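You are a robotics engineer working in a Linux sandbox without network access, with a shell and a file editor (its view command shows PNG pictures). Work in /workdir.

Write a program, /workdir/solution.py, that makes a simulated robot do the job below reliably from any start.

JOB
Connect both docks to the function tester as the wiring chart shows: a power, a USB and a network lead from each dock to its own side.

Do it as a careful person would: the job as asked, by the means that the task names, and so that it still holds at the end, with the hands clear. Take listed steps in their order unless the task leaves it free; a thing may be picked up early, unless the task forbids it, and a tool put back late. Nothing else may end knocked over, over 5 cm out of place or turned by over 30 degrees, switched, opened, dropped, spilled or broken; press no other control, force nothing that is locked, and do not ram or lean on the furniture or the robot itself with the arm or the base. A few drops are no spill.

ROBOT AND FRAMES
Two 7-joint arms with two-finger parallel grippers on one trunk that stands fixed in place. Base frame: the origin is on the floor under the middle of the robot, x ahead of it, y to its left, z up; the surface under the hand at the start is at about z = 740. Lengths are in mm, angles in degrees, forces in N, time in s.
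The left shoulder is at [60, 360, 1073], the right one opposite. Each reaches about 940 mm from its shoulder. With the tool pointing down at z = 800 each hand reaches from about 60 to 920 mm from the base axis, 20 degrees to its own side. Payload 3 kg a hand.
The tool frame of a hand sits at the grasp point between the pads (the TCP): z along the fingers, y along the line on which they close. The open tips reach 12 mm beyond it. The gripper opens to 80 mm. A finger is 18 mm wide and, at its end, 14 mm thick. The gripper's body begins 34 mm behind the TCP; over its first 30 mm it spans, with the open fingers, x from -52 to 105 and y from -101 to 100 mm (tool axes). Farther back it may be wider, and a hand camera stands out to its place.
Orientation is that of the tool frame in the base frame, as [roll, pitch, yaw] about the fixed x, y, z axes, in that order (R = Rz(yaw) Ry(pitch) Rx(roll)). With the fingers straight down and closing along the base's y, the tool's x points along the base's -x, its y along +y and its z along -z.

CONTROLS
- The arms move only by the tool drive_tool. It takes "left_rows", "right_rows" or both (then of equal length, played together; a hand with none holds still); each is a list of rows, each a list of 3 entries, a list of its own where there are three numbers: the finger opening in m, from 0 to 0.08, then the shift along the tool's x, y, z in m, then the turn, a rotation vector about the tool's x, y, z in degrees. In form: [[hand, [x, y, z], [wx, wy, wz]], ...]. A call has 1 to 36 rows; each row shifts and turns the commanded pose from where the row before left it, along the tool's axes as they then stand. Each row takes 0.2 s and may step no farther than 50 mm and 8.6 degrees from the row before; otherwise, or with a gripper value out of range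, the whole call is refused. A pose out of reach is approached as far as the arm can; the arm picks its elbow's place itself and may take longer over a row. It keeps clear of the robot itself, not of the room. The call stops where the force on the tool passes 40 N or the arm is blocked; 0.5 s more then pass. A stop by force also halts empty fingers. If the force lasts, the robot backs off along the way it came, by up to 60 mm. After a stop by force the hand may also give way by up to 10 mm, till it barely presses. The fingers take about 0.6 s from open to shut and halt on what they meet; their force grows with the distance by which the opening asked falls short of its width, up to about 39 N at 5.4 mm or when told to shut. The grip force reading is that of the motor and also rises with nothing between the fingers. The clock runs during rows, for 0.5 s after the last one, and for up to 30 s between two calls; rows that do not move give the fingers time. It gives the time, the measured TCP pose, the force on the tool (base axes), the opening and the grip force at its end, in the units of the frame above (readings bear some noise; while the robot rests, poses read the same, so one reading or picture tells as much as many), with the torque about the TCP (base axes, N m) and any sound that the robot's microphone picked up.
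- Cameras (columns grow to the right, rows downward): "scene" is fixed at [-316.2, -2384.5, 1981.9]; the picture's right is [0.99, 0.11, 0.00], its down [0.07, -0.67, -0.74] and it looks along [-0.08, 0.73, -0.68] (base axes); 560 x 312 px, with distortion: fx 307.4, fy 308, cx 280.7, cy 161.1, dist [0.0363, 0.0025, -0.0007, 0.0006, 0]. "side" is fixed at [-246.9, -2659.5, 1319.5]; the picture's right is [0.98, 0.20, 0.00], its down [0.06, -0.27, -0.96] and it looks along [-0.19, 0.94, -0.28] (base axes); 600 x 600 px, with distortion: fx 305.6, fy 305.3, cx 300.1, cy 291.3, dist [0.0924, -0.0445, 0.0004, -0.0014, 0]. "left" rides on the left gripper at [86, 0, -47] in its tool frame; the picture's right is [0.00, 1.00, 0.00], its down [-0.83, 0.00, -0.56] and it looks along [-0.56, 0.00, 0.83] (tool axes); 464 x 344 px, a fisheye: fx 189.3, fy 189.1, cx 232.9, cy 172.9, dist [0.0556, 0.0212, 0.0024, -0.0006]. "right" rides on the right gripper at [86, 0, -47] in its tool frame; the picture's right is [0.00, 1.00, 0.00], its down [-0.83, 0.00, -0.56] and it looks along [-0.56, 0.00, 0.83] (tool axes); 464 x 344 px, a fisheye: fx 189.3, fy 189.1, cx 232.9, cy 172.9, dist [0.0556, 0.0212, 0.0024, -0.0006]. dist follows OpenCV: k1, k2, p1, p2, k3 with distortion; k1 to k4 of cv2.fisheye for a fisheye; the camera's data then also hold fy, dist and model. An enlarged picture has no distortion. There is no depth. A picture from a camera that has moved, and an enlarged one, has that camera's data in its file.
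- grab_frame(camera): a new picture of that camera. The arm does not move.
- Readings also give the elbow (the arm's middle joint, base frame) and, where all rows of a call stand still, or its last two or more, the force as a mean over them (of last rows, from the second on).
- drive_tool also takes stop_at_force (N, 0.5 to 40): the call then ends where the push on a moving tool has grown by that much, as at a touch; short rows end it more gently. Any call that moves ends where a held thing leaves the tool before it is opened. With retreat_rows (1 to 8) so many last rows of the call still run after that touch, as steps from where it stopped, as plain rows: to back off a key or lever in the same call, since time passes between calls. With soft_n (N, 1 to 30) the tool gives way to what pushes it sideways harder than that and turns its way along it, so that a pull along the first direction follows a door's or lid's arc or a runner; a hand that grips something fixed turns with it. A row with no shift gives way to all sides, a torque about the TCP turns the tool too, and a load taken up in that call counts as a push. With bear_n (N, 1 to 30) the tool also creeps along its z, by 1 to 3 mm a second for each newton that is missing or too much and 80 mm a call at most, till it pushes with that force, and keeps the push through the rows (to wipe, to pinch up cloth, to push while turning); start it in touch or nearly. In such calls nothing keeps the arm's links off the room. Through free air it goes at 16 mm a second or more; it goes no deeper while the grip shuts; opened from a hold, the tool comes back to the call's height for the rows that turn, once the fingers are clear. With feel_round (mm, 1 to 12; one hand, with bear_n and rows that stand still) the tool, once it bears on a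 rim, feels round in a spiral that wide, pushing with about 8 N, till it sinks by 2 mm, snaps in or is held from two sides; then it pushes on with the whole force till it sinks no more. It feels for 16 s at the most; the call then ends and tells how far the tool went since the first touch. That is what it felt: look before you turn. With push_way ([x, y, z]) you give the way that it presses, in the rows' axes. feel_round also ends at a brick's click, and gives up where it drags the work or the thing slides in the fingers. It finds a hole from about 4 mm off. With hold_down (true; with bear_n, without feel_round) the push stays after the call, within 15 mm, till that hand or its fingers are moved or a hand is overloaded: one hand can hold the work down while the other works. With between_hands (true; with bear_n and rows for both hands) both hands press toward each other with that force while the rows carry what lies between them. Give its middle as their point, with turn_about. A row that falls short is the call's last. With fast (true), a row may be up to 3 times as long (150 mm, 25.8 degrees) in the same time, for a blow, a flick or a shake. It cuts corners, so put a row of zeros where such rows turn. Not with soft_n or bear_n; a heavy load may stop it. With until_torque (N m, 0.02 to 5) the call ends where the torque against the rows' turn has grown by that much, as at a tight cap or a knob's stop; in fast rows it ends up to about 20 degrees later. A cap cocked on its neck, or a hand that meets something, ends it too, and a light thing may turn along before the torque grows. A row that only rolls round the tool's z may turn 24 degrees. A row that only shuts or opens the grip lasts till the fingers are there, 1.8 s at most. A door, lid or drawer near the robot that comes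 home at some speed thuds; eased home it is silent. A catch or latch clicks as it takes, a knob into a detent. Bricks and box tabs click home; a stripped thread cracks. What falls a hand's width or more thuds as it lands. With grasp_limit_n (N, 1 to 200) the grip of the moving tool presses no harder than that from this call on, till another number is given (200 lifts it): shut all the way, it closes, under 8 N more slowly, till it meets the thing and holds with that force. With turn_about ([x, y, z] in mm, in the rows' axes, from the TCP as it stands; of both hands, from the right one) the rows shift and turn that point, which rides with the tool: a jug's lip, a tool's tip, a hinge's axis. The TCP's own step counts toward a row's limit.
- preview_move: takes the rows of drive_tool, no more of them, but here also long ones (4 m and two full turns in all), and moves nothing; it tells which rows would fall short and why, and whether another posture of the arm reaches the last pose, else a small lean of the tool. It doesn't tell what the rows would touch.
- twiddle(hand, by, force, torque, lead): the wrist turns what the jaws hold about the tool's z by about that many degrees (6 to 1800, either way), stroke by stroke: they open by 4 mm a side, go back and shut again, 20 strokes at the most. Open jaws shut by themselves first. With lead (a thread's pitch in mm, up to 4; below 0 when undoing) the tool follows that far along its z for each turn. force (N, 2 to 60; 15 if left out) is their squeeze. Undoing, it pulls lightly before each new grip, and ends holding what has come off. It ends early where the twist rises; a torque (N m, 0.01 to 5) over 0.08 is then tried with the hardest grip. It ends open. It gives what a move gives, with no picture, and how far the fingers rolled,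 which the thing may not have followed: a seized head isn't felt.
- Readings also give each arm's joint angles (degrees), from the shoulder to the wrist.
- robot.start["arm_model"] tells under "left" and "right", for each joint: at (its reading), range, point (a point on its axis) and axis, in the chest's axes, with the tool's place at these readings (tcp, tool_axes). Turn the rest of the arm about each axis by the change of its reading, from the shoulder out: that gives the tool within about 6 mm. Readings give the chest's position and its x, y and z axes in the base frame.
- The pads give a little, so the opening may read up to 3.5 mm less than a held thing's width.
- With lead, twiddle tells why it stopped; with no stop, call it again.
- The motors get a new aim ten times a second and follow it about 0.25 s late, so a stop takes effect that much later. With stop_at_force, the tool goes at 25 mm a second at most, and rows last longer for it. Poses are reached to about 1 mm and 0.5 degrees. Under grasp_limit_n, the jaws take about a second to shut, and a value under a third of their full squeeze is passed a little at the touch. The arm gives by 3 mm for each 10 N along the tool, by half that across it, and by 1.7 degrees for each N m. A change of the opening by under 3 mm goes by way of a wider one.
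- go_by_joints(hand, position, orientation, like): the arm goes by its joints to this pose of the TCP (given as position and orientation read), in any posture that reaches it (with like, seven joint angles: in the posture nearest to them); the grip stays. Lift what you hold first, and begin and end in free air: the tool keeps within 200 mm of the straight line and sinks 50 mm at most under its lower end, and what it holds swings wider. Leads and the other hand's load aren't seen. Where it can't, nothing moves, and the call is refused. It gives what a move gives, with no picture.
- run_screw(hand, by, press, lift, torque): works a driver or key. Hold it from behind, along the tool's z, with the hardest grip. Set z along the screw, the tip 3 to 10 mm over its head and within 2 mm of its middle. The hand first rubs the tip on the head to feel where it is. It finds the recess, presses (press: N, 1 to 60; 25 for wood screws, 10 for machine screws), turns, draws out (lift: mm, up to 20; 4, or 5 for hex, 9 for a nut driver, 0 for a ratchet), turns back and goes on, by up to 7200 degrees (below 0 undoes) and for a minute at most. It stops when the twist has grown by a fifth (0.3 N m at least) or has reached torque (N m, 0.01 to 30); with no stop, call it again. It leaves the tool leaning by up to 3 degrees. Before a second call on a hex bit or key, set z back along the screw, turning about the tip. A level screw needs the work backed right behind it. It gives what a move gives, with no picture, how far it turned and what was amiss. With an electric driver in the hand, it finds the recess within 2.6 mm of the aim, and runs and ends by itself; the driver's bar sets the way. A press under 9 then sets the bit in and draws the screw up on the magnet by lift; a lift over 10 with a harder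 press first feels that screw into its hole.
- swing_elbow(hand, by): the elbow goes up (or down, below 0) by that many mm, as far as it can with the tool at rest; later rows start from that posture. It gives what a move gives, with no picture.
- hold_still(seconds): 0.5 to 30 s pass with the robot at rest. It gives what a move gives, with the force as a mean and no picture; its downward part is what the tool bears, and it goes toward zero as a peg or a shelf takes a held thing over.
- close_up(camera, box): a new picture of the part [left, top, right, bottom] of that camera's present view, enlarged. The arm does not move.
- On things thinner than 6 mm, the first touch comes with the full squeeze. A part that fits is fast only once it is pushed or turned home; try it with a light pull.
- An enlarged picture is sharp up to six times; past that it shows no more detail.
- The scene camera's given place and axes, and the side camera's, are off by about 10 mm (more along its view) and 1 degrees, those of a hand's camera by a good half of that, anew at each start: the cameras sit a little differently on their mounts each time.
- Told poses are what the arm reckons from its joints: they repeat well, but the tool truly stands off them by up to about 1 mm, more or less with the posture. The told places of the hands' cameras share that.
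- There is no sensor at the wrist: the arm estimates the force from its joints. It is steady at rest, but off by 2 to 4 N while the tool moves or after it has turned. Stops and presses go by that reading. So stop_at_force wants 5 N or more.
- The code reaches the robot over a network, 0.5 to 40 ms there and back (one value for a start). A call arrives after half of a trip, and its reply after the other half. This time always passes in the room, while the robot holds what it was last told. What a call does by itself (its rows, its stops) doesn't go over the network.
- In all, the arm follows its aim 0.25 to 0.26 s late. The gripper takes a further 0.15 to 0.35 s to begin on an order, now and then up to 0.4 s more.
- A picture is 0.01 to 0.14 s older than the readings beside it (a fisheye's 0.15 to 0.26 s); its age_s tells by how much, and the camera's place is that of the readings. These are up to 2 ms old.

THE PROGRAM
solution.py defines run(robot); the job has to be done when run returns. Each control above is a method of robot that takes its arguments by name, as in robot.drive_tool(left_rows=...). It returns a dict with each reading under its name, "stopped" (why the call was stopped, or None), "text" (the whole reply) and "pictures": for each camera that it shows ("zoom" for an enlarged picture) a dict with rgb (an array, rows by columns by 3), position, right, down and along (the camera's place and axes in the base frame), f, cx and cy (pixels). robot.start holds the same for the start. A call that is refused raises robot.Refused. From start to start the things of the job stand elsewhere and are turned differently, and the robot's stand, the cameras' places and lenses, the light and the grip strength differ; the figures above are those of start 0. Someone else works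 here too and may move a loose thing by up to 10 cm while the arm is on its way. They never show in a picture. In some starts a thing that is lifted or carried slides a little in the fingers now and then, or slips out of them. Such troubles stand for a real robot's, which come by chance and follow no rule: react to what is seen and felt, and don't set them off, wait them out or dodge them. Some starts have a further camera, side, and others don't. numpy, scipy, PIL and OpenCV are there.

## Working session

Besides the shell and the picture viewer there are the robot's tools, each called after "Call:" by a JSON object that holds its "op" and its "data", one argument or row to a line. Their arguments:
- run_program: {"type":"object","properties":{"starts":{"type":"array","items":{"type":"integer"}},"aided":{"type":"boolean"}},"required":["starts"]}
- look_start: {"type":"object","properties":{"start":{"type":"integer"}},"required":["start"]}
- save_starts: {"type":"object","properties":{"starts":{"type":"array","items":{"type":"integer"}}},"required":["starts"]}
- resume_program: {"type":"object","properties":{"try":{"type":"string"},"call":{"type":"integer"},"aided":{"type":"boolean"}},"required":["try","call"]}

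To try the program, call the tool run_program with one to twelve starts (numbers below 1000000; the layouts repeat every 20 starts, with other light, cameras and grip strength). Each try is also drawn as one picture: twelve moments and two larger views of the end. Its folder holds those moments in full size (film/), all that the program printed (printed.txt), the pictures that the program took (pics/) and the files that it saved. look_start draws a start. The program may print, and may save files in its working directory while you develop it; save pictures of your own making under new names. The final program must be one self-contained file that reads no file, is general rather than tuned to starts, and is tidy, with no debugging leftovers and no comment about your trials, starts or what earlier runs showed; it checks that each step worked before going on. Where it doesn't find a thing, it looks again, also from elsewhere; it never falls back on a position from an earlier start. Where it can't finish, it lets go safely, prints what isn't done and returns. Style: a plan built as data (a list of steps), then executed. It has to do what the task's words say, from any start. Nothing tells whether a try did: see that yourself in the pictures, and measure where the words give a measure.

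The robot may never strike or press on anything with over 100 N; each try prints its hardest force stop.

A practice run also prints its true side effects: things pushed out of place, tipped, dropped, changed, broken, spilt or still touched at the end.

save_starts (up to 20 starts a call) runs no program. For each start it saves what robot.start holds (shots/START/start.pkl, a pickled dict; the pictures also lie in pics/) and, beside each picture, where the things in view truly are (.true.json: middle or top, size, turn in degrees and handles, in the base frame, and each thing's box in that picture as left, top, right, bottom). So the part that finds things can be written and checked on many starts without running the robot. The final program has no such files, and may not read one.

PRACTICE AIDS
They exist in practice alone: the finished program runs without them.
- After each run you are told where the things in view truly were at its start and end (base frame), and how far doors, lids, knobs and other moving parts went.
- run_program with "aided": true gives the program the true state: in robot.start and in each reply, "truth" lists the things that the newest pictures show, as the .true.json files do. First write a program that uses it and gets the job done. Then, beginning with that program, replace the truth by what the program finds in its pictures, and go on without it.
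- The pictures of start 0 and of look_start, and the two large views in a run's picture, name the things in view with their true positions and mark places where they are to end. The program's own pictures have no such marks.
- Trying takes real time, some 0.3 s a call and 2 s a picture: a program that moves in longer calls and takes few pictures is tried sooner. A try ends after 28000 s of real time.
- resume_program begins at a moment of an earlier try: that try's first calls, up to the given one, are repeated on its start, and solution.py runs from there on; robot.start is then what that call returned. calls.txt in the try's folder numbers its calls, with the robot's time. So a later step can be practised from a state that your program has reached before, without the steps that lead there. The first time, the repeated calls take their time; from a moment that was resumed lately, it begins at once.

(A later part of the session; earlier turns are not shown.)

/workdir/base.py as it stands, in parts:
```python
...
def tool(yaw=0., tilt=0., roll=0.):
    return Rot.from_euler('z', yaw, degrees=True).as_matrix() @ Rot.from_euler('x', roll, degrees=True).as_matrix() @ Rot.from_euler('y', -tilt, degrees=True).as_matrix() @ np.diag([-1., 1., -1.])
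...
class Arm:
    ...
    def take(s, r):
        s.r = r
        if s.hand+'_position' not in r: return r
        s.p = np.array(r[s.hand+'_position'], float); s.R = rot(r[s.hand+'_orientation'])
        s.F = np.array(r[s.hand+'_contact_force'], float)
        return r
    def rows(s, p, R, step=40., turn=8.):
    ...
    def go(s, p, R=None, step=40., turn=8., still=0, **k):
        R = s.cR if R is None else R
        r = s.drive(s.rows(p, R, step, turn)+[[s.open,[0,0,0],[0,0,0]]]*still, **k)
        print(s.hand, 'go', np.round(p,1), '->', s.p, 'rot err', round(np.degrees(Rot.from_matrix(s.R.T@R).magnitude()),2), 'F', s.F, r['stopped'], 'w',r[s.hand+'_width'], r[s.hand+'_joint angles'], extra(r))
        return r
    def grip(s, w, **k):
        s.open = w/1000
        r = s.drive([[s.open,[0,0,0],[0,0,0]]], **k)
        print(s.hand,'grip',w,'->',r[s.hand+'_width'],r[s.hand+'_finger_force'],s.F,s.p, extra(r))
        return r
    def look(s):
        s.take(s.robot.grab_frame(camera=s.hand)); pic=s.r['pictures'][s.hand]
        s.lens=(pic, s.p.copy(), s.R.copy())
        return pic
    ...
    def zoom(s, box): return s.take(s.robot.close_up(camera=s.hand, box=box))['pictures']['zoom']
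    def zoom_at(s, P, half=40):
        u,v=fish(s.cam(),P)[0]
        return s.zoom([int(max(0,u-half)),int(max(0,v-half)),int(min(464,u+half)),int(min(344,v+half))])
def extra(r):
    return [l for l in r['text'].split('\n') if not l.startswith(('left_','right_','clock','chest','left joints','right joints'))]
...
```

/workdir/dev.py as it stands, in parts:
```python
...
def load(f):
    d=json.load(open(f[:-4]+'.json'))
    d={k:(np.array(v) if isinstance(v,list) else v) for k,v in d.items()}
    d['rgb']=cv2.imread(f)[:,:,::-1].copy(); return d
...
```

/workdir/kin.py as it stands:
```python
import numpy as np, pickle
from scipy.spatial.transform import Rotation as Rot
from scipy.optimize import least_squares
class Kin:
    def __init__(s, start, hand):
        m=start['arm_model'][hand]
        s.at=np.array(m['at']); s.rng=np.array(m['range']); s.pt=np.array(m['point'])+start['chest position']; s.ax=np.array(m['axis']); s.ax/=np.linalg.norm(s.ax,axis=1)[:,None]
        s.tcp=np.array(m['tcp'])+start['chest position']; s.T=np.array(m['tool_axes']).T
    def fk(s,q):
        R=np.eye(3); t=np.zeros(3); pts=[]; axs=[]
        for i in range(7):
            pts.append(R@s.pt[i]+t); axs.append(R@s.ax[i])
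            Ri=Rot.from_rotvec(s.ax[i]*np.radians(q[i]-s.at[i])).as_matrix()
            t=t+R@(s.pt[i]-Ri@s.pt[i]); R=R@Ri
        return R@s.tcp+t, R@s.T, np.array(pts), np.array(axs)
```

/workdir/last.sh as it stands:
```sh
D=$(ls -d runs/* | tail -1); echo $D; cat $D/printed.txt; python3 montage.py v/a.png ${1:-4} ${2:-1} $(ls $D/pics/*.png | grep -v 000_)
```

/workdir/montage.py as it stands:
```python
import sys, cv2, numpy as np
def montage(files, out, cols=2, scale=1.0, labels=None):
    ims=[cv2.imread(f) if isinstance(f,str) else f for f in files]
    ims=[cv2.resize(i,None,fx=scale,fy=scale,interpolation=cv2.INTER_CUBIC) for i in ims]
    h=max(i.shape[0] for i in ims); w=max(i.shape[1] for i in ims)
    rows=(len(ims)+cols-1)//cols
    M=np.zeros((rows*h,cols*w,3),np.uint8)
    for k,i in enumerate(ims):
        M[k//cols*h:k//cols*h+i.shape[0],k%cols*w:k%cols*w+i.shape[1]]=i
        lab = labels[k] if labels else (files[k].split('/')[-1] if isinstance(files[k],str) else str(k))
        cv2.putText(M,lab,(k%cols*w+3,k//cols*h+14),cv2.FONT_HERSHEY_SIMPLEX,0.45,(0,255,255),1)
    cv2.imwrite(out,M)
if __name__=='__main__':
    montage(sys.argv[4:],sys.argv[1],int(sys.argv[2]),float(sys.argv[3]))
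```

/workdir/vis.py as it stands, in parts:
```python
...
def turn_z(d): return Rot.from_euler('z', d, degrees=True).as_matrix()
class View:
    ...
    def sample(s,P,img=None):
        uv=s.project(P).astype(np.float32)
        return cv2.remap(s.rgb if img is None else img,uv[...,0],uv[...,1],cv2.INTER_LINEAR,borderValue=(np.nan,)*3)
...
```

View /workdir/v/a.png

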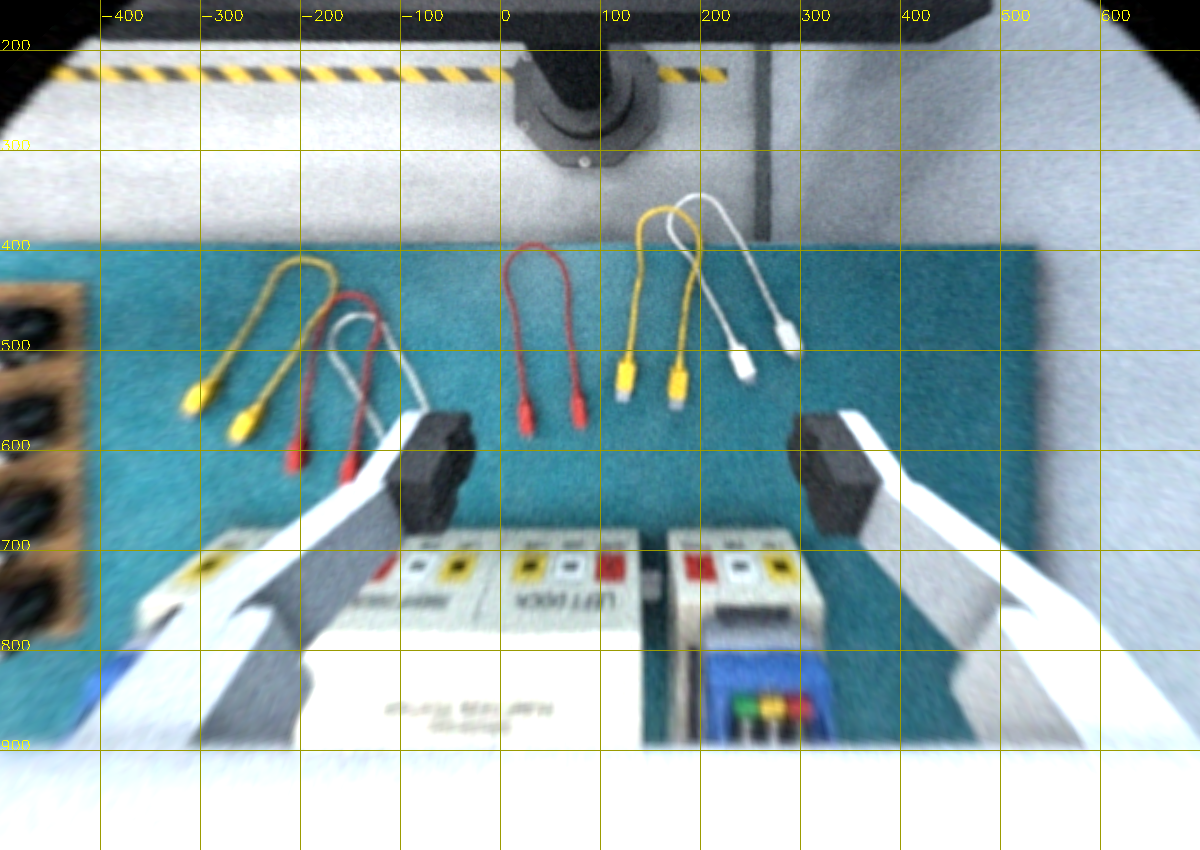

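```bash
cd /workdir; cat > t2.py <<'E'
exec(open('base.py').read())
from kin import *
s=pickle.load(open('shots/0/start.pkl','rb')); K=Kin(s,'left')
def jac(q):
    p,R,pts,ax=K.fk(q); return p,R,pts,np.vstack([np.cross(ax,p-pts).T,ax.T*300])
def solve(q,p,R):
    q=np.array(q,float)
    for i in range(60):
        p0,R0,pts,J=jac(q); e=np.r_[p-p0,300*Rot.from_matrix(R@R0.T).as_rotvec()]
        if np.linalg.norm(e)<.01: return q
        dq=J.T@np.linalg.solve(J@J.T+np.eye(6)*25,e); q+=np.degrees(dq)*min(1,.3/np.abs(dq).max())
def manifold(p,R,q0):
    q=solve(q0,p,R); out=[]
    for sg in (1,-1):
        qq=q.copy(); prev=None; part=[]
        for i in range(200):
            _,_,pts,J=jac(qq); U,S,Vt=np.linalg.svd(J); n=Vt[-1]
            if prev is None: n=n*sg*np.sign(n[0])
            elif n@prev<0: n=-n
            prev=n
            if (qq<K.rng[:,0]).any() or (qq>K.rng[:,1]).any(): break
            part.append((qq.copy(),pts[3],S[-1],pts[4]))
            qq=solve(qq+n*4,p,R)
            if qq is None: break
        out=part[::-1] if sg==1 else out+part[1:]
    return out
if __name__=='__main__':
  for p,yaw,t in (([487,91,815],-5,25),([560,270,785],0,25),([560,40,785],0,25),([400,300,756],20,25)):
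    print(p,yaw,t)
    for q,e,sv,w in manifold(np.array(p,float),tool(yaw,t),[20,20,0,135,-30,20,60])[::7]: print('  ',q.round(0),e.round(0),w.round(0),round(sv))
E
python3 t2.py
```

```text
[487, 91, 815] -5 25
   [128.  96. -76. 139. 114.  62. -21.] [ -67.   64. 1017.] [323.  74. 968.] 147
   [122.  77. -72. 138. 107.  45. -27.] [ -38.   52. 1117.] [325.  65. 969.] 119
   [114.  59. -65. 137. 101.  29. -32.] [  12.   64. 1204.] [328.  58. 971.] 86
   [102.  44. -53. 136.  95.  13. -36.] [  71.   96. 1264.] [331.  53. 972.] 54
   [ 86.  34. -38. 135.  88.   1. -37.] [ 125.  131. 1297.] [332.  52. 973.] 27
   [ 72.  29. -23. 137.  76.  -7. -29.] [ 160.  161. 1312.] [327.  62. 970.] 17
   [ 68.  27. -22. 142.  56.  -9. -11.] [ 167.  172. 1318.] [320.  88. 966.] 31
   [ 69.  27. -25. 145.  35. -10.   7.] [ 167.  177. 1322.] [322. 116. 966.] 48
   [ 71.  27. -31. 147.  15. -10.  25.] [ 167.  180. 1324.] [331. 142. 969.] 65
   [ 72.  27. -37. 147.  -6. -10.  43.] [ 168.  182. 1325.] [347. 163. 975.] 75
   [ 73.  28. -42. 146. -27. -10.  61.] [ 170.  183. 1324.] [368. 178. 984.] 69
   [ 73.  28. -45. 143. -47. -10.  79.] [ 175.  184. 1323.] [392. 186. 996.] 50
   [ 70.  29. -44. 139. -68.  -9.  97.] [ 183.  189. 1322.] [ 418.  185. 1007.] 27
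   [ 59.  26. -34. 136. -84.  -3. 111.] [ 201.  214. 1329.] [ 435.  178. 1016.] 19
   [ 41.  22. -16. 135. -90.   4. 112.] [ 220.  250. 1336.] [ 437.  177. 1017.] 33
   [ 22.  21.   4. 136. -93.  10. 112.] [ 236.  282. 1337.] [ 436.  177. 1016.] 46
   [  3.  23.  23. 136. -96.  16. 110.] [ 251.  317. 1334.] [ 435.  178. 1016.] 60
   [-15.  28.  42. 136. -99.  24. 109.] [ 270.  359. 1323.] [ 432.  179. 1014.] 77
   [ -31.   38.   58.  137. -103.   36.  105.] [ 292.  417. 1296.] [ 428.  181. 1012.] 100
   [ -42.   53.   69.  138. -109.   51.  101.] [ 313.  484. 1238.] [ 422.  183. 1009.] 128
   [ -49.   72.   76.  140. -116.   67.   94.] [ 322.  538. 1152.] [ 413.  185. 1005.] 154
   [ -54.   91.   79.  142. -124.   82.   87.] [ 313.  565. 1051.] [ 403.  186. 1000.] 157
[560, 270, 785] 0 25
   [ 56.  47. -55. 136. -64. -32.  87.] [ 263.  181. 1255.] [469. 358. 971.] 53
   [ 47.  38. -44. 140. -53. -24.  70.] [ 267.  224. 1286.] [445. 353. 960.] 54
   [ 39.  33. -34. 143. -37. -21.  52.] [ 268.  249. 1299.] [423. 339. 950.] 64
   [ 33.  31. -25. 145. -20. -19.  34.] [ 269.  266. 1306.] [406. 319. 942.] 74
   [ 26.  29. -14. 146.  -2. -19.  17.] [ 271.  280. 1309.] [396. 295. 937.] 76
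   [ 18.  29.  -3. 145.  16. -19.  -0.] [ 275.  293. 1309.] [393. 270. 935.] 69
   [ 10.  30.   8. 144.  33. -20. -17.] [ 281.  307. 1307.] [396. 244. 937.] 57
   [  1.  32.  20. 141.  49. -23. -34.] [ 291.  328. 1302.] [407. 220. 942.] 48
   [-11.  36.  34. 137.  61. -28. -50.] [ 305.  361. 1289.] [421. 202. 949.] 47
[560, 40, 785] 0 25
   [113.  97. -76. 121. 108.  57. -11.] [   9.   43. 1013.] [394.  23. 936.] 140
   [107.  79. -67. 120.  99.  41. -15.] [  38.   35. 1100.] [395.  18. 937.] 113
   [ 99.  64. -57. 119.  88.  26. -16.] [  83.   49. 1172.] [396.  16. 937.] 84
   [ 88.  52. -45. 120.  74.  13. -12.] [ 130.   77. 1221.] [395.  22. 936.] 63
   [ 77.  45. -34. 123.  57.   4.  -1.] [ 165.  105. 1248.] [393.  38. 935.] 60
   [ 71.  41. -29. 126.  36.  -0.  14.] [ 185.  125. 1263.] [395.  62. 937.] 74
   [ 66.  39. -28. 128.  15.  -2.  32.] [ 199.  140. 1271.] [405.  86. 941.] 91
   [ 63.  38. -28. 128.  -7.  -2.  49.] [ 210.  153. 1277.] [421. 107. 948.] 93
   [ 58.  37. -27. 127. -28.  -1.  67.] [ 223.  168. 1281.] [441. 121. 958.] 76
   [ 51.  36. -22. 124. -48.   2.  83.] [ 239.  188. 1285.] [463. 127. 968.] 57
   [ 39.  34. -10. 121. -66.   8.  95.] [ 260.  218. 1289.] [480. 128. 976.] 52
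   [ 23.  34.   6. 120. -78.  15. 101.] [ 283.  257. 1288.] [488. 126. 980.] 62
   [  6.  37.  24. 119. -86.  24. 104.] [ 306.  301. 1280.] [491. 125. 981.] 79
   [-10.  44.  42. 119. -94.  35. 104.] [ 329.  351. 1258.] [491. 125. 981.] 100
   [ -23.   55.   57.  120. -103.   48.  101.] [ 350.  408. 1216.] [488. 126. 980.] 125
   [ -32.   71.   68.  121. -112.   62.   97.] [ 362.  460. 1147.] [482. 127. 977.] 150
   [ -38.   89.   77.  123. -122.   77.   90.] [ 358.  493. 1061.] [473. 128. 973.] 167
[400, 300, 756] 20 25
```

```bash
cd /workdir; cat > e5.py <<'E'
def run(robot):
    L=Arm(robot,'left'); R=Arm(robot,'right')
    def gj(a,p,Rm,like):
        t=time.time()
        try: r=a.take(robot.go_by_joints(hand=a.hand,position=list(map(float,p)),orientation=Rot.from_matrix(Rm).as_euler('xyz',degrees=True).tolist(),like=like))
        except robot.Refused as e: print('refused',e); return
        a.cp=np.array(p,float); a.cR=Rm
        print('gj',a.p,r[a.hand+'_joint angles'],r[a.hand+'_elbow'],r['clock'],extra(r),round(time.time()-t,1))
    R.go([450,-380,1050],tool())
    cp,cR=L.cp.copy(),L.cR.copy()
    r=robot.preview_move(left_rows=L.rows([487,91,850],tool(0,25))); print(r['text'], r.keys()); L.cp,L.cR=cp,cR
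    gj(L,[487,91,850],tool(0,25),[72,27,-37,147,-6,-10,43])
    for p in ([487,91,815],[487,91,790],[520,91,790],[520,40,790],[520,140,790],[520,200,790],[520,270,790],[520,270,850],[520,100,850]):
        L.go(p,step=10); print('     ',L.r['left_elbow'],L.r['clock'])
    gj(L,[520,100,850],tool(0,25),[3,23,23,136,-96,16,110])
    gj(L,[520,100,850],tool(0,25),[72,27,-37,147,-6,-10,43])
    gj(L,[520,100,800],tool(0,25),[72,27,-37,147,-6,-10,43])
    gj(L,[520,150,800],tool(0,25),[72,27,-37,147,-6,-10,43])
    gj(L,[520,150,765],tool(0,25),[72,27,-37,147,-6,-10,43])
    gj(L,[520,150,758],tool(0,25),[72,27,-37,147,-6,-10,43])
    gj(L,[520,152,760],tool(0,25),[72,27,-37,147,-6,-10,43])
    L.go([520,150,850],step=10)
    for t in (20,10,0,-20,0,10,20,25):
        L.go([520,150,850],tool(0,t)); print('     ',L.r['left_elbow'],L.r['clock'])
    # side view of the left gripper
    gj(L,[450,150,950],tool(0,0),[13,-11,6,137,1,53,18])
    L.grip(12)
    R.go([450,-30,950],tool(90,56))
    R.look(); pickle.dump([R.zoom([152,110,312,270]),L.p,L.R],open('side.pkl','wb'))
E
cat base.py vis.py e5.py > solution.py
```

```text
(no output)
```

Call:
{"op": "run_program", "data": {
  "starts": [17]
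}}

```text
start 17: the program ran to its end; ended at 49 s after 33 calls; force stops 0; side effects: none; picture: runs/008_start17/film.png
truly, at the start (base frame, mm): power lead middle [463.0, 42.0, 743.0]; power plug middle [558.0, 82.0, 746.0], turned -82.0 degrees; power plug middle [565.0, 30.0, 746.0], turned -82.0 degrees; usb lead middle [410.0, 219.0, 742.0]; usb plug middle [487.0, 287.0, 744.0], turned -63.0 degrees; usb plug middle [511.0, 241.0, 744.0], turned -66.0 degrees; network lead middle [427.0, 165.0, 744.0]; network plug middle [532.0, 178.0, 747.0], turned -96.0 degrees; network plug middle [524.0, 127.0, 747.0], turned -99.0 degrees; power lead middle [512.0, -153.0, 745.0]; power plug middle [618.0, -142.0, 746.0], turned -98.0 degrees; power plug middle [602.0, -194.0, 746.0], turned -94.0 degrees; usb lead middle [527.0, -118.0, 742.0]; usb plug middle [602.0, -47.0, 744.0], turned -61.0 degrees; usb plug middle [626.0, -93.0, 744.0], turned -62.0 degrees; network lead middle [471.0, -213.0, 743.0]
truly, at the end (base frame, mm): power lead middle [463.0, 42.0, 743.0]; power plug middle [558.0, 82.0, 746.0], turned -82.0 degrees; power plug middle [565.0, 30.0, 746.0], turned -82.0 degrees; usb lead middle [410.0, 219.0, 742.0]; usb plug middle [487.0, 287.0, 744.0], turned -63.0 degrees; usb plug middle [511.0, 241.0, 744.0], turned -66.0 degrees; network lead middle [427.0, 165.0, 744.0]; network plug middle [532.0, 178.0, 747.0], turned -96.0 degrees; network plug middle [524.0, 127.0, 747.0], turned -99.0 degrees; power lead middle [512.0, -153.0, 745.0]; power plug middle [618.0, -142.0, 746.0], turned -98.0 degrees; power plug middle [602.0, -194.0, 746.0], turned -94.0 degrees; usb lead middle [527.0, -118.0, 742.0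]; usb plug middle [602.0, -47.0, 744.0], turned -61.0 degrees; usb plug middle [626.0, -93.0, 744.0], turned -62.0 degrees; network lead middle [471.0, -213.0, 743.0]
 [-7.2, 21.0, 32.4, 135.1, -82.4, 20.1, 98.9] [242.0, 338.2, 1343.0] 25.1 [] 1.7
gj [519.8 100.6 849.9] [73.9, 23.2, -41.8, 144.2, -8.3, -2.1, 45.6] [163.0, 201.1, 1339.0] 28.1 [] 2.0
gj [520.  100.1 800. ] [66.8, 31.3, -33.9, 141.9, -6.7, -8.3, 46.6] [190.1, 172.8, 1307.2] 29.0 [] 0.5
gj [520.3 149.3 800.6] [60.8, 29.3, -33.6, 146.3, -9.4, -12.8, 43.2] [205.0, 195.0, 1315.2] 30.0 [] 0.5
gj [519.6 150.3 765. ] [57.8, 35.8, -30.0, 144.1, -8.7, -16.9, 44.5] [223.9, 176.9, 1288.1] 30.9 [] 0.5
gj [520.  149.9 758.3] [57.2, 37.1, -29.4, 143.6, -8.5, -17.8, 44.8] [228.0, 174.2, 1282.1] 31.6 [] 0.8
gj [520.2 152.3 760.5] [57.0, 36.7, -29.5, 143.8, -8.8, -17.7, 44.5] [227.9, 176.1, 1283.9] 32.3 [] 0.5
left go [520 150 850] -> [519.7 150.2 849.4] rot err 0.21 F [ 0.3 -0.6 -0.4] None w 80.0 [69.3, 20.7, -42.2, 148.9, -7.7, -6.1, 39.4] []
left go [520 150 850] -> [520.3 150.2 850. ] rot err 0.22 F [0.1 1.  0.7] None w 80.0 [59.5, 17.3, -33.4, 146.9, -8.4, 1.0, 37.1] []
      [180.0, 245.2, 1353.9] 35.5
left go [520 150 850] -> [519.5 150.  850.6] rot err 0.0 F [-0.7  0.6  0. ] None w 80.0 [41.7, 14.6, -16.0, 142.4, -1.8, 14.7, 28.2] []
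      [191.9, 273.2, 1358.9] 36.5
left go [520 150 850] -> [519.5 150.4 850.4] rot err 0.17 F [-0.5  0.4 -0.4] None w 80.0 [36.2, 15.5, -11.0, 136.5, 6.3, 28.3, 19.8] []
      [200.0, 277.0, 1356.0] 37.4
left go [520 150 850] -> [520.  150.2 851.5] rot err 0.14 F [-0.8  0.8  0.1] None w 80.0 [30.7, 22.2, -8.4, 121.6, 12.8, 56.0, 13.3] []
      [234.2, 271.0, 1334.8] 38.5
left go [520 150 850] -> [519.7 150.6 850.3] rot err 0.3 F [-0.2  0.7  0.3] None w 80.0 [35.6, 15.5, -10.5, 136.3, 6.2, 28.7, 20.2] []
      [200.9, 276.9, 1356.0] 39.6
left go [520 150 850] -> [519.6 150.  850.5] rot err 0.28 F [ 0.3 -0.4  0.1] None w 80.0 [40.6, 14.5, -15.1, 142.5, -2.3, 14.4, 28.7] []
      [192.1, 274.1, 1359.0] 40.6
left go [520 150 850] -> [520.  150.4 850.4] rot err 0.15 F [0.6 0.1 0.2] None w 80.0 [55.8, 16.6, -31.3, 146.6, -16.7, 1.2, 43.4] []
      [183.8, 253.0, 1356.1] 41.5
left go [520 150 850] -> [519.5 149.9 850.2] rot err 0.32 F [ 0.1 -0.2  0.6] None w 80.0 [68.0, 20.4, -43.3, 148.4, -19.3, -6.1, 48.6] []
      [175.0, 226.9, 1347.9] 42.3
gj [450.  150.  949.9] [26.4, -6.9, 1.9, 146.7, 0.3, 40.1, 28.0] [98.0, 338.2, 1397.1] 44.3 [] 1.1
left grip 12 -> 12.0 0.0 [-0.4  0.8 -0.1] [449.8 150.  950. ] []
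right go [450 -30 950] -> [450.3 -30.3 950.4] rot err 0.25 F [ 4.6 -2.3 -0.1] None w 80.0 [75.0, 3.0, -44.7, 142.9, 92.9, 47.4, -136.4] []
```

```bash
cd /workdir; bash last.sh 2 2 | cut -c1-250
```

```text
runs/008_start17
right go [ 450 -380 1050] -> [ 449.7 -380.2 1050. ] rot err 0.3 F [ 1.8 -0.3  0. ] None w 80.0 [1.8, -26.6, -4.7, 148.9, -2.3, 57.4, -1.2] []
every row is in reach dict_keys(['stopped', 'text', 'every row is in reach', 'pictures'])
gj [486.6  90.4 850.5] [84.7, 22.6, -47.6, 148.3, -2.1, -3.3, 44.2] [137.0, 193.0, 1343.1] 4.9 [] 1.5
left go [487  91 815] -> [486.8  91.2 814.9] rot err 0.2 F [-0.3  0.   1.7] None w 80.0 [76.6, 28.0, -39.1, 146.9, -1.5, -8.0, 45.3] []
      [158.0, 173.0, 1322.0] 6.2
left go [487  91 790] -> [486.6  90.7 789.4] rot err 0.2 F [-0.4  0.3  1.4] None w 80.0 [72.6, 32.2, -34.7, 145.5, -1.3, -11.2, 46.3] []
      [172.0, 159.0, 1304.0] 7.3
left go [520  91 790] -> [520.3  91.2 790.5] rot err 0.2 F [-1.8 -0.1  0.4] None w 80.0 [66.0, 33.2, -31.7, 140.6, -3.3, -9.1, 44.7] []
      [194.0, 166.0, 1299.0] 8.6
left go [520  40 790] -> [520.   40.4 789.5] rot err 0.14 F [-0.3  0.2 -0.3] None w 80.0 [71.1, 35.8, -32.0, 135.0, -0.4, -4.2, 47.4] []
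      [179.9, 146.0, 1288.1] 10.3
left go [520 140 790] -> [519.8 139.7 789.7] rot err 0.28 F [ 0.3 -0.1  1.1] None w 80.0 [60.1, 31.4, -30.9, 145.1, -5.2, -13.7, 41.0] []
      [209.0, 186.1, 1306.0] 12.8
left go [520 200 790] -> [519.9 199.3 790.3] rot err 0.2 F [-0.2 -0.3  0.6] None w 80.0 [51.4, 29.6, -30.1, 149.4, -9.9, -18.6, 37.4] []
      [228.1, 216.0, 1312.9] 14.5
left go [520 270 790] -> [520.5 270.1 790.2] rot err 0.2 F [-0.5 -0.5  0.5] None w 80.0 [39.4, 28.5, -29.3, 152.4, -17.6, -23.3, 33.6] []
      [251.3, 256.1, 1316.9] 16.4
left go [520 270 850] -> [519.6 270.2 849.9] rot err 0.17 F [-0.1 -0.2 -0.7] None w 80.0 [46.0, 15.2, -36.2, 156.2, -15.7, -13.7, 28.7] []
      [197.0, 288.2, 1361.0] 18.1
left go [520 100 850] -> [519.4 100.2 849.9] rot err 0.1 F [-0.6  0.8  0.8] None w 80.0 [75.0, 23.6, -41.3, 144.4, 0.3, -2.6, 38.6] []
      [160.0, 197.1, 1338.1] 22.0
gj [520.4  99.6 849.8] [-7.2, 21.0, 32.4, 135.1, -82.4, 20.1, 98.9] [242.0, 338.2, 1343.0] 25.1 [] 1.7
gj [519.8 100.6 849.9] [73.9, 23.2, -41.8, 144.2, -8.3, -2.1, 45.6] [163.0, 201.1, 1339.0] 28.1 [] 2.0
gj [520.  100.1 800. ] [66.8, 31.3, -33.9, 141.9, -6.7, -8.3, 46.6] [190.1, 172.8, 1307.2] 29.0 [] 0.5
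gj [520.3 149.3 800.6] [60.8, 29.3, -33.6, 146.3, -9.4, -12.8, 43.2] [205.0, 195.0, 1315.2] 30.0 [] 0.5
gj [519.6 150.3 765. ] [57.8, 35.8, -30.0, 144.1, -8.7, -16.9, 44.5] [223.9, 176.9, 1288.1] 30.9 [] 0.5
gj [520.  149.9 758.3] [57.2, 37.1, -29.4, 143.6, -8.5, -17.8, 44.8] [228.0, 174.2, 1282.1] 31.6 [] 0.8
gj [520.2 152.3 760.5] [57.0, 36.7, -29.5, 143.8, -8.8, -17.7, 44.5] [227.9, 176.1, 1283.9] 32.3 [] 0.5
left go [520 150 850] -> [519.7 150.2 849.4] rot err 0.21 F [ 0.3 -0.6 -0.4] None w 80.0 [69.3, 20.7, -42.2, 148.9, -7.7, -6.1, 39.4] []
left go [520 150 850] -> [520.3 150.2 850. ] rot err 0.22 F [0.1 1.  0.7] None w 80.0 [59.5, 17.3, -33.4, 146.9, -8.4, 1.0, 37.1] []
      [180.0, 245.2, 1353.9] 35.5
left go [520 150 850] -> [519.5 150.  850.6] rot err 0.0 F [-0.7  0.6  0. ] None w 80.0 [41.7, 14.6, -16.0, 142.4, -1.8, 14.7, 28.2] []
      [191.9, 273.2, 1358.9] 36.5
left go [520 150 850] -> [519.5 150.4 850.4] rot err 0.17 F [-0.5  0.4 -0.4] None w 80.0 [36.2, 15.5, -11.0, 136.5, 6.3, 28.3, 19.8] []
      [200.0, 277.0, 1356.0] 37.4
left go [520 150 850] -> [520.  150.2 851.5] rot err 0.14 F [-0.8  0.8  0.1] None w 80.0 [30.7, 22.2, -8.4, 121.6, 12.8, 56.0, 13.3] []
      [234.2, 271.0, 1334.8] 38.5
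left go [520 150 850] -> [519.7 150.6 850.3] rot err 0.3 F [-0.2  0.7  0.3] None w 80.0 [35.6, 15.5, -10.5, 136.3, 6.2, 28.7, 20.2] []
      [200.9, 276.9, 1356.0] 39.6
left go [520 150 850] -> [519.6 150.  850.5] rot err 0.28 F [ 0.3 -0.4  0.1] None w 80.0 [40.6, 14.5, -15.1, 142.5, -2.3, 14.4, 28.7] []
      [192.1, 274.1, 1359.0] 40.6
left go [520 150 850] -> [520.  150.4 850.4] rot err 0.15 F [0.6 0.1 0.2] None w 80.0 [55.8, 16.6, -31.3, 146.6, -16.7, 1.2, 43.4] []
      [183.8, 253.0, 1356.1] 41.5
left go [520 150 850] -> [519.5 149.9 850.2] rot err 0.32 F [ 0.1 -0.2  0.6] None w 80.0 [68.0, 20.4, -43.3, 148.4, -19.3, -6.1, 48.6] []
      [175.0, 226.9, 1347.9] 42.3
gj [450.  150.  949.9] [26.4, -6.9, 1.9, 146.7, 0.3, 40.1, 28.0] [98.0, 338.2, 1397.1] 44.3 [] 1.1
left grip 12 -> 12.0 0.0 [-0.4  0.8 -0.1] [449.8 150.  950. ] []
right go [450 -30 950] -> [450.3 -30.3 950.4] rot err 0.25 F [ 4.6 -2.3 -0.1] None w 80.0 [75.0, 3.0, -44.7, 142.9, 92.9, 47.4, -136.4] []
```

View /workdir/v/a.png

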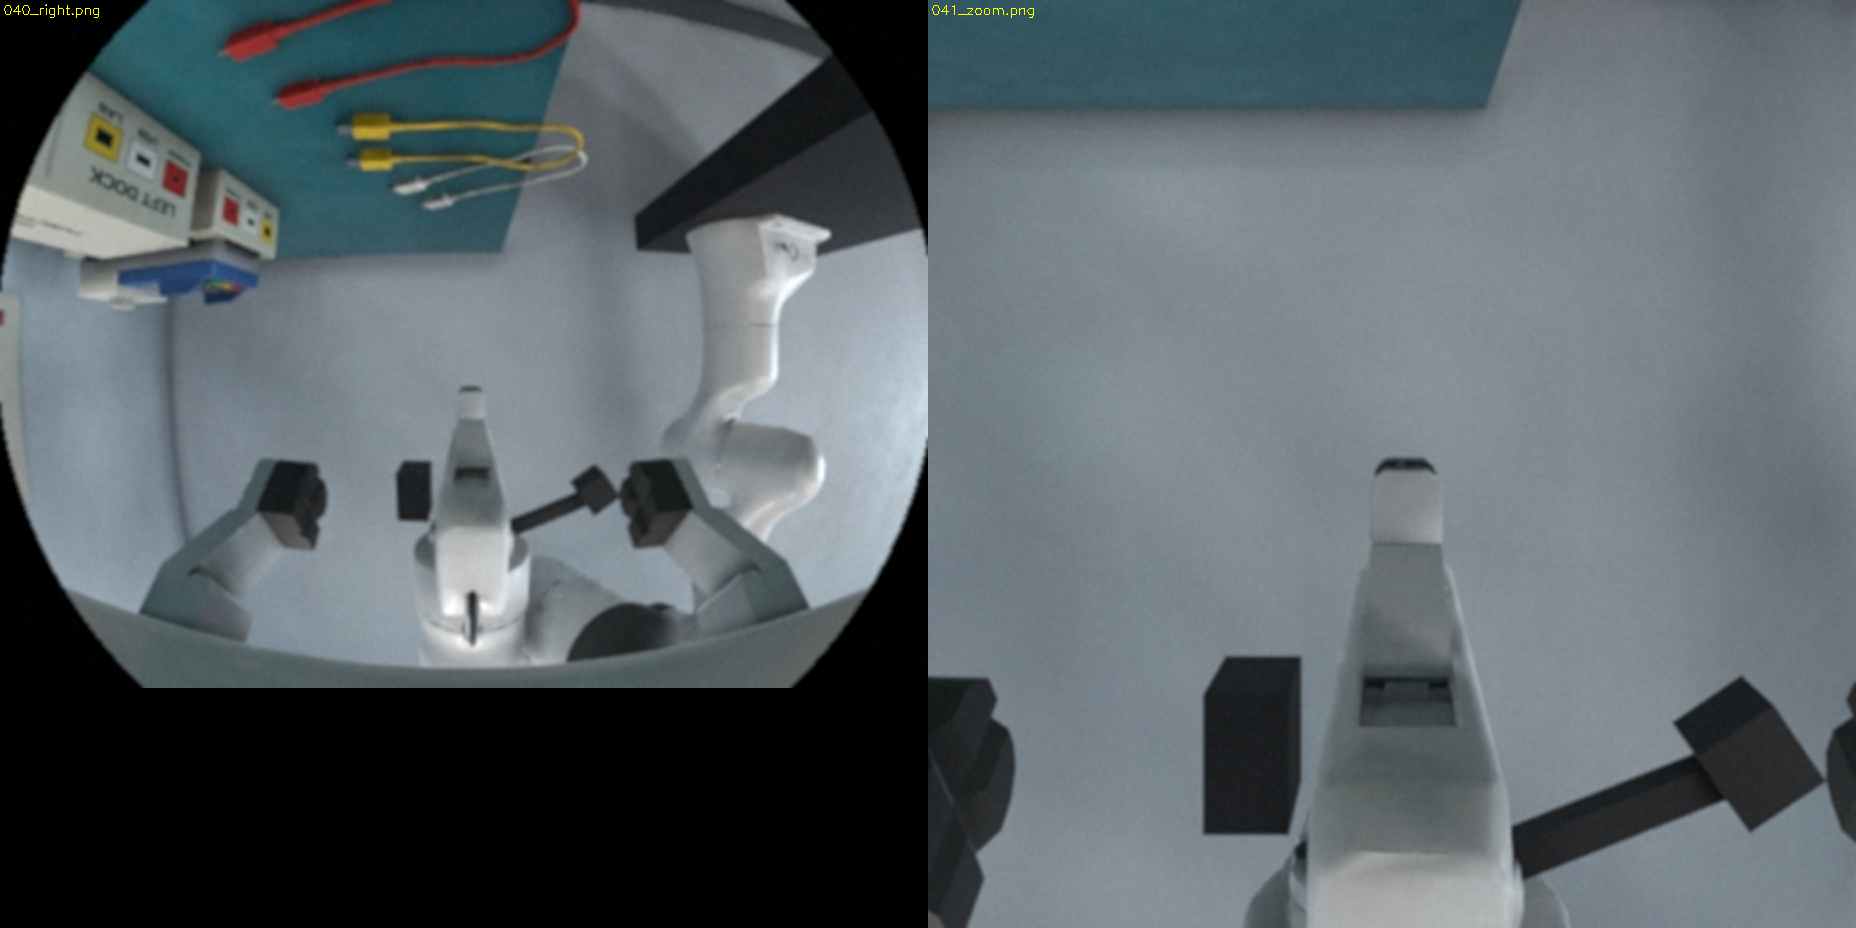

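```bash
cd /workdir; cat > t1.py <<'E'
exec(open('base.py').read()); exec(open('vis.py').read())
pic,p,R=pickle.load(open('runs/008_start17/side.pkl','rb'))
v=View(pic,np.array([-2.42,3.14,5.3,-0.01,0.05,-0.06]))
def hit(x,y,ty):
    u=(x-928+.5)/2-.5; w=(y+.5)/2-.5
    r=R.T@v.A@[(u-pic['cx'])/pic['f'],(w-pic['cy'])/pic['f'],1]; o=R.T@(v.o-p)
    return o+r*(ty-o[1])/r[1]
print('cam in tool',R.T@(v.o-p))
for n,x,y in (('tip',1400,459),('tipL',1371,490),('tipR',1442,490),('tipflatL',1386,459),('tipflatR',1424,459),('kinkL',1371,545)): print(n,hit(x,y,-12))
for ty in (10,15,20,25,30):
  print(ty,'box far', hit(1226,657,ty),hit(1300,657,ty),'near',hit(1204,696,-ty),hit(1204,833,-ty),hit(1288,833,-ty))
for ty in (10,15,20): print(ty,'cam far',hit(1742,677,ty),hit(1674,722,ty),'near',hit(1771,700,-ty),hit(1824,779,-ty),hit(1752,831,-ty),hit(1699,752,-ty))
for ty in (50,100): print('hand',hit(1365,568,ty),hit(1449,568,ty),hit(1328,778,-ty),hit(1497,778,-ty))
E
python3 t1.py
```

```text
cam in tool [  -3.88 -261.3    40.63]
tip [ -2.01 -12.    12.97]
tipL [ -9.47 -12.     4.94]
tipR [  8.86 -12.     5.  ]
tipflatL [ -5.63 -12.    12.96]
tipflatR [  4.18 -12.    12.99]
kinkL [ -9.42 -12.    -9.27]
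10 box far [-50.54  10.   -45.29] [-29.76  10.   -45.25] near [-52.8  -10.   -49.14] [-52.7  -10.   -84.89] [-30.83 -10.   -84.86]
15 box far [-51.4   15.   -46.88] [-30.23  15.   -46.83] near [-51.82 -15.   -47.35] [-51.73 -15.   -82.39] [-30.29 -15.   -82.37]
20 box far [-52.26  20.   -48.46] [-30.71  20.   -48.41] near [-50.85 -20.   -45.57] [-50.75 -20.   -79.9 ] [-29.75 -20.   -79.87]
25 box far [-53.12  25.   -50.04] [-31.19  25.   -50.  ] near [-49.88 -25.   -43.78] [-49.78 -25.   -77.4 ] [-29.22 -25.   -77.37]
30 box far [-53.98  30.   -51.63] [-31.66  30.   -51.58] near [-48.9 -30.  -42. ] [-48.81 -30.   -74.9 ] [-28.68 -30.   -74.88]
10 cam far [ 94.76  10.   -50.63] [ 75.63  10.   -63.36] near [ 95.1 -10.  -49.9] [109.09 -10.   -70.55] [ 90.32 -10.   -84.19] [ 76.35 -10.   -63.53]
15 cam far [ 96.57  15.   -52.31] [ 77.1   15.   -65.28] near [ 93.13 -15.   -48.1 ] [106.84 -15.   -68.33] [ 88.45 -15.   -81.7 ] [ 74.75 -15.   -61.46]
20 cam far [ 98.39  20.   -53.99] [ 78.56  20.   -67.2 ] near [ 91.16 -20.   -46.29] [104.6  -20.   -66.12] [ 86.57 -20.   -79.22] [ 73.15 -20.   -59.39]
hand [-12.71  50.   -29.12] [ 14.39  50.   -29.04] [-17.82 -50.   -52.8 ] [ 19.24 -50.   -52.74]
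hand [-14.13 100.   -40.32] [ 17.33 100.   -40.24] [ -14.52 -100.    -30.69] [  13.77 -100.    -30.65]
```

```bash
cd /workdir; cat > e6.py <<'E'
def gj(robot,a,p,Rm,like):
    r=a.take(robot.go_by_joints(hand=a.hand,position=list(map(float,p)),orientation=Rot.from_matrix(Rm).as_euler('xyz',degrees=True).tolist(),like=like))
    a.cp=np.array(p,float); a.cR=Rm
    print('gj',a.p,r[a.hand+'_joint angles'],r[a.hand+'_elbow'],r['clock'],extra(r))
def run(robot):
    L=Arm(robot,'left'); R=Arm(robot,'right'); out=[]
    L.look()
    R.go([450,-380,1050],tool())
    for c,yaw in (([489,91,746],-5),([503,255,744],-15),([401,114,747],10)):
        c=np.array(c,float)
        for t,el,yw in ((-34,90,0),(-15,70,0),(0,50,40)):
            Rm=tool(yaw+yw,t); cam=c-130*(turn_z(yaw+yw)@[np.cos(np.radians(el)),0,-np.sin(np.radians(el))])
            if t==-34: cam=c+[0,0,150]
            gj(robot,L,cam-Rm@[86,0,-47],Rm,[40,10,-10,130,0,50,20])
            L.take(robot.hold_still(seconds=.5))
            out.append((c,yaw,L.zoom_at(c,40)))
    pickle.dump(out,open('data.pkl','wb'))
E
cat base.py vis.py e6.py > solution.py
```

```text
(no output)
```

Call:
{"op": "run_program", "data": {
  "starts": [0]
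}}

```text
start 0: the program ran to its end; ended at 25 s after 29 calls; force stops 1, the hardest at 51 N; side effects: none; picture: runs/009_start0/film.png
truly, at the start (base frame, mm): power lead middle [387.0, 74.0, 743.0]; power plug middle [489.0, 91.0, 746.0], turned -95.0 degrees; power plug middle [485.0, 40.0, 746.0], turned -95.0 degrees; usb lead middle [414.0, 306.0, 742.0]; usb plug middle [517.0, 305.0, 744.0], turned -105.0 degrees; usb plug middle [503.0, 255.0, 744.0], turned -105.0 degrees; network lead middle [306.0, 71.0, 742.0]; network plug middle [401.0, 114.0, 747.0], turned -80.0 degrees; network plug middle [410.0, 63.0, 747.0], turned -80.0 degrees; power lead middle [353.0, -157.0, 743.0]; power plug middle [452.0, -128.0, 746.0], turned -88.0 degrees; power plug middle [454.0, -180.0, 746.0], turned -88.0 degrees; usb lead middle [360.0, -41.0, 742.0]; usb plug middle [457.0, -6.0, 744.0], turned -85.0 degrees; usb plug middle [462.0, -58.0, 744.0], turned -85.0 degrees; network lead middle [414.0, -232.0, 743.0]
truly, at the end (base frame, mm): power lead middle [387.0, 74.0, 743.0]; power plug middle [489.0, 91.0, 746.0], turned -95.0 degrees; power plug middle [485.0, 40.0, 746.0], turned -95.0 degrees; usb lead middle [414.0, 306.0, 742.0]; usb plug middle [517.0, 305.0, 744.0], turned -105.0 degrees; usb plug middle [503.0, 255.0, 744.0], turned -105.0 degrees; network lead middle [306.0, 71.0, 742.0]; network plug middle [401.0, 114.0, 747.0], turned -80.0 degrees; network plug middle [410.0, 63.0, 747.0], turned -80.0 degrees; power lead middle [353.0, -157.0, 743.0]; power plug middle [452.0, -128.0, 746.0], turned -88.0 degrees; power plug middle [454.0, -180.0, 746.0], turned -88.0 degrees; usb lead middle [360.0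, -41.0, 742.0]; usb plug middle [457.0, -6.0, 744.0], turned -85.0 degrees; usb plug middle [462.0, -58.0, 744.0], turned -85.0 degrees; network lead middle [414.0, -232.0, 743.0]
right go [ 450 -380 1050] -> [ 449.9 -379.9 1049.9] rot err 0.22 F [-2.   1.1  1.7] None w 80.0 [0.3, -26.4, -3.2, 148.7, -1.5, 57.7, -1.7] []
gj [536.4  88.1 814.6] [17.3, 38.7, 9.8, 100.8, 5.8, 71.1, 18.8] [305.0, 269.0, 1268.9] 3.5 []
gj [515.5  88.8 799.8] [30.0, 29.3, -0.6, 119.7, 9.2, 45.3, 17.4] [256.8, 247.9, 1308.1] 6.0 []
gj [491.   92.4 798.5] [63.5, 26.9, -28.0, 133.6, 29.5, 25.3, 46.1] [187.1, 191.1, 1322.0] 8.7 []
gj [513.8 149.  791.6] [37.9, 29.7, -13.1, 121.5, 10.8, 49.2, 17.1] [250.0, 236.0, 1308.1] 11.3 ['stops so far: 1, the hardest at 51 N', 'stopped (left hand): the force on the tool passed its limit at 51 N (the readings are from after the stop); the commanded pose is now the measured one']
gj [526.1 246.4 798.2] [18.5, 23.9, -4.4, 130.0, 1.4, 40.7, -2.7] [255.0, 302.1, 1329.0] 13.6 ['stops so far: 1, the hardest at 51 N']
gj [505.5 256.5 796.4] [42.3, 21.0, -24.6, 143.4, 27.0, 19.2, 18.6] [218.1, 262.0, 1341.1] 16.1 ['stops so far: 1, the hardest at 51 N']
gj [445.2 121.7 810. ] [21.3, 25.6, 4.1, 125.2, 19.9, 59.3, 20.7] [254.1, 278.0, 1322.1] 18.8 ['stops so far: 1, the hardest at 51 N']
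gj [426.9 118.6 801.8] [28.0, 18.2, 3.3, 140.1, 15.6, 34.3, 27.5] [214.0, 272.9, 1347.9] 21.1 ['stops so far: 1, the hardest at 51 N']
gj [402.6 116.  800. ] [80.2, 19.5, -37.3, 149.2, 37.8, 18.9, 58.4] [138.1, 204.0, 1348.8] 24.4 ['stops so far: 1, the hardest at 51 N']
```

```bash
cd /workdir; cat > t1.py <<'E'
exec(open('base.py').read()); exec(open('vis.py').read())
from montage import montage
d=pickle.load(open('runs/009_start0/data.pkl','rb')); ims=[]
for k,(c,yaw,pic) in enumerate(d):
    v=View(pic,np.array([9.12,-1.44,2.22,-0.26,-0.56,0.02]))
    if k%3==0:
        a,b=np.meshgrid(np.arange(-32,32,.1),np.arange(-20,20,.1))
        M=turn_z(yaw); P=c+a[...,None]*M[:,0]+b[...,None]*M[:,1]; P[...,2]=(c[2]-740)*2+740-1
        im=np.nan_to_num(v.sample(P))[:,:,::-1].astype(np.uint8).copy()
        for x in range(-30,31,5): cv2.line(im,(320+x*10,0),(320+x*10,40 if x%10 else 400),(0,0,0)); cv2.putText(im,str(x),(320+x*10,390),0,.4,(255,255,255))
        for y in range(-15,16,5): cv2.line(im,(0,200+y*10),(640,200+y*10),(0,0,0))
        ims.append(im)
    else: ims.append(pic['rgb'][:,:,::-1].copy())
montage(ims,'v/a.png',3)
E
python3 t1.py
```

```text
(no output)
```

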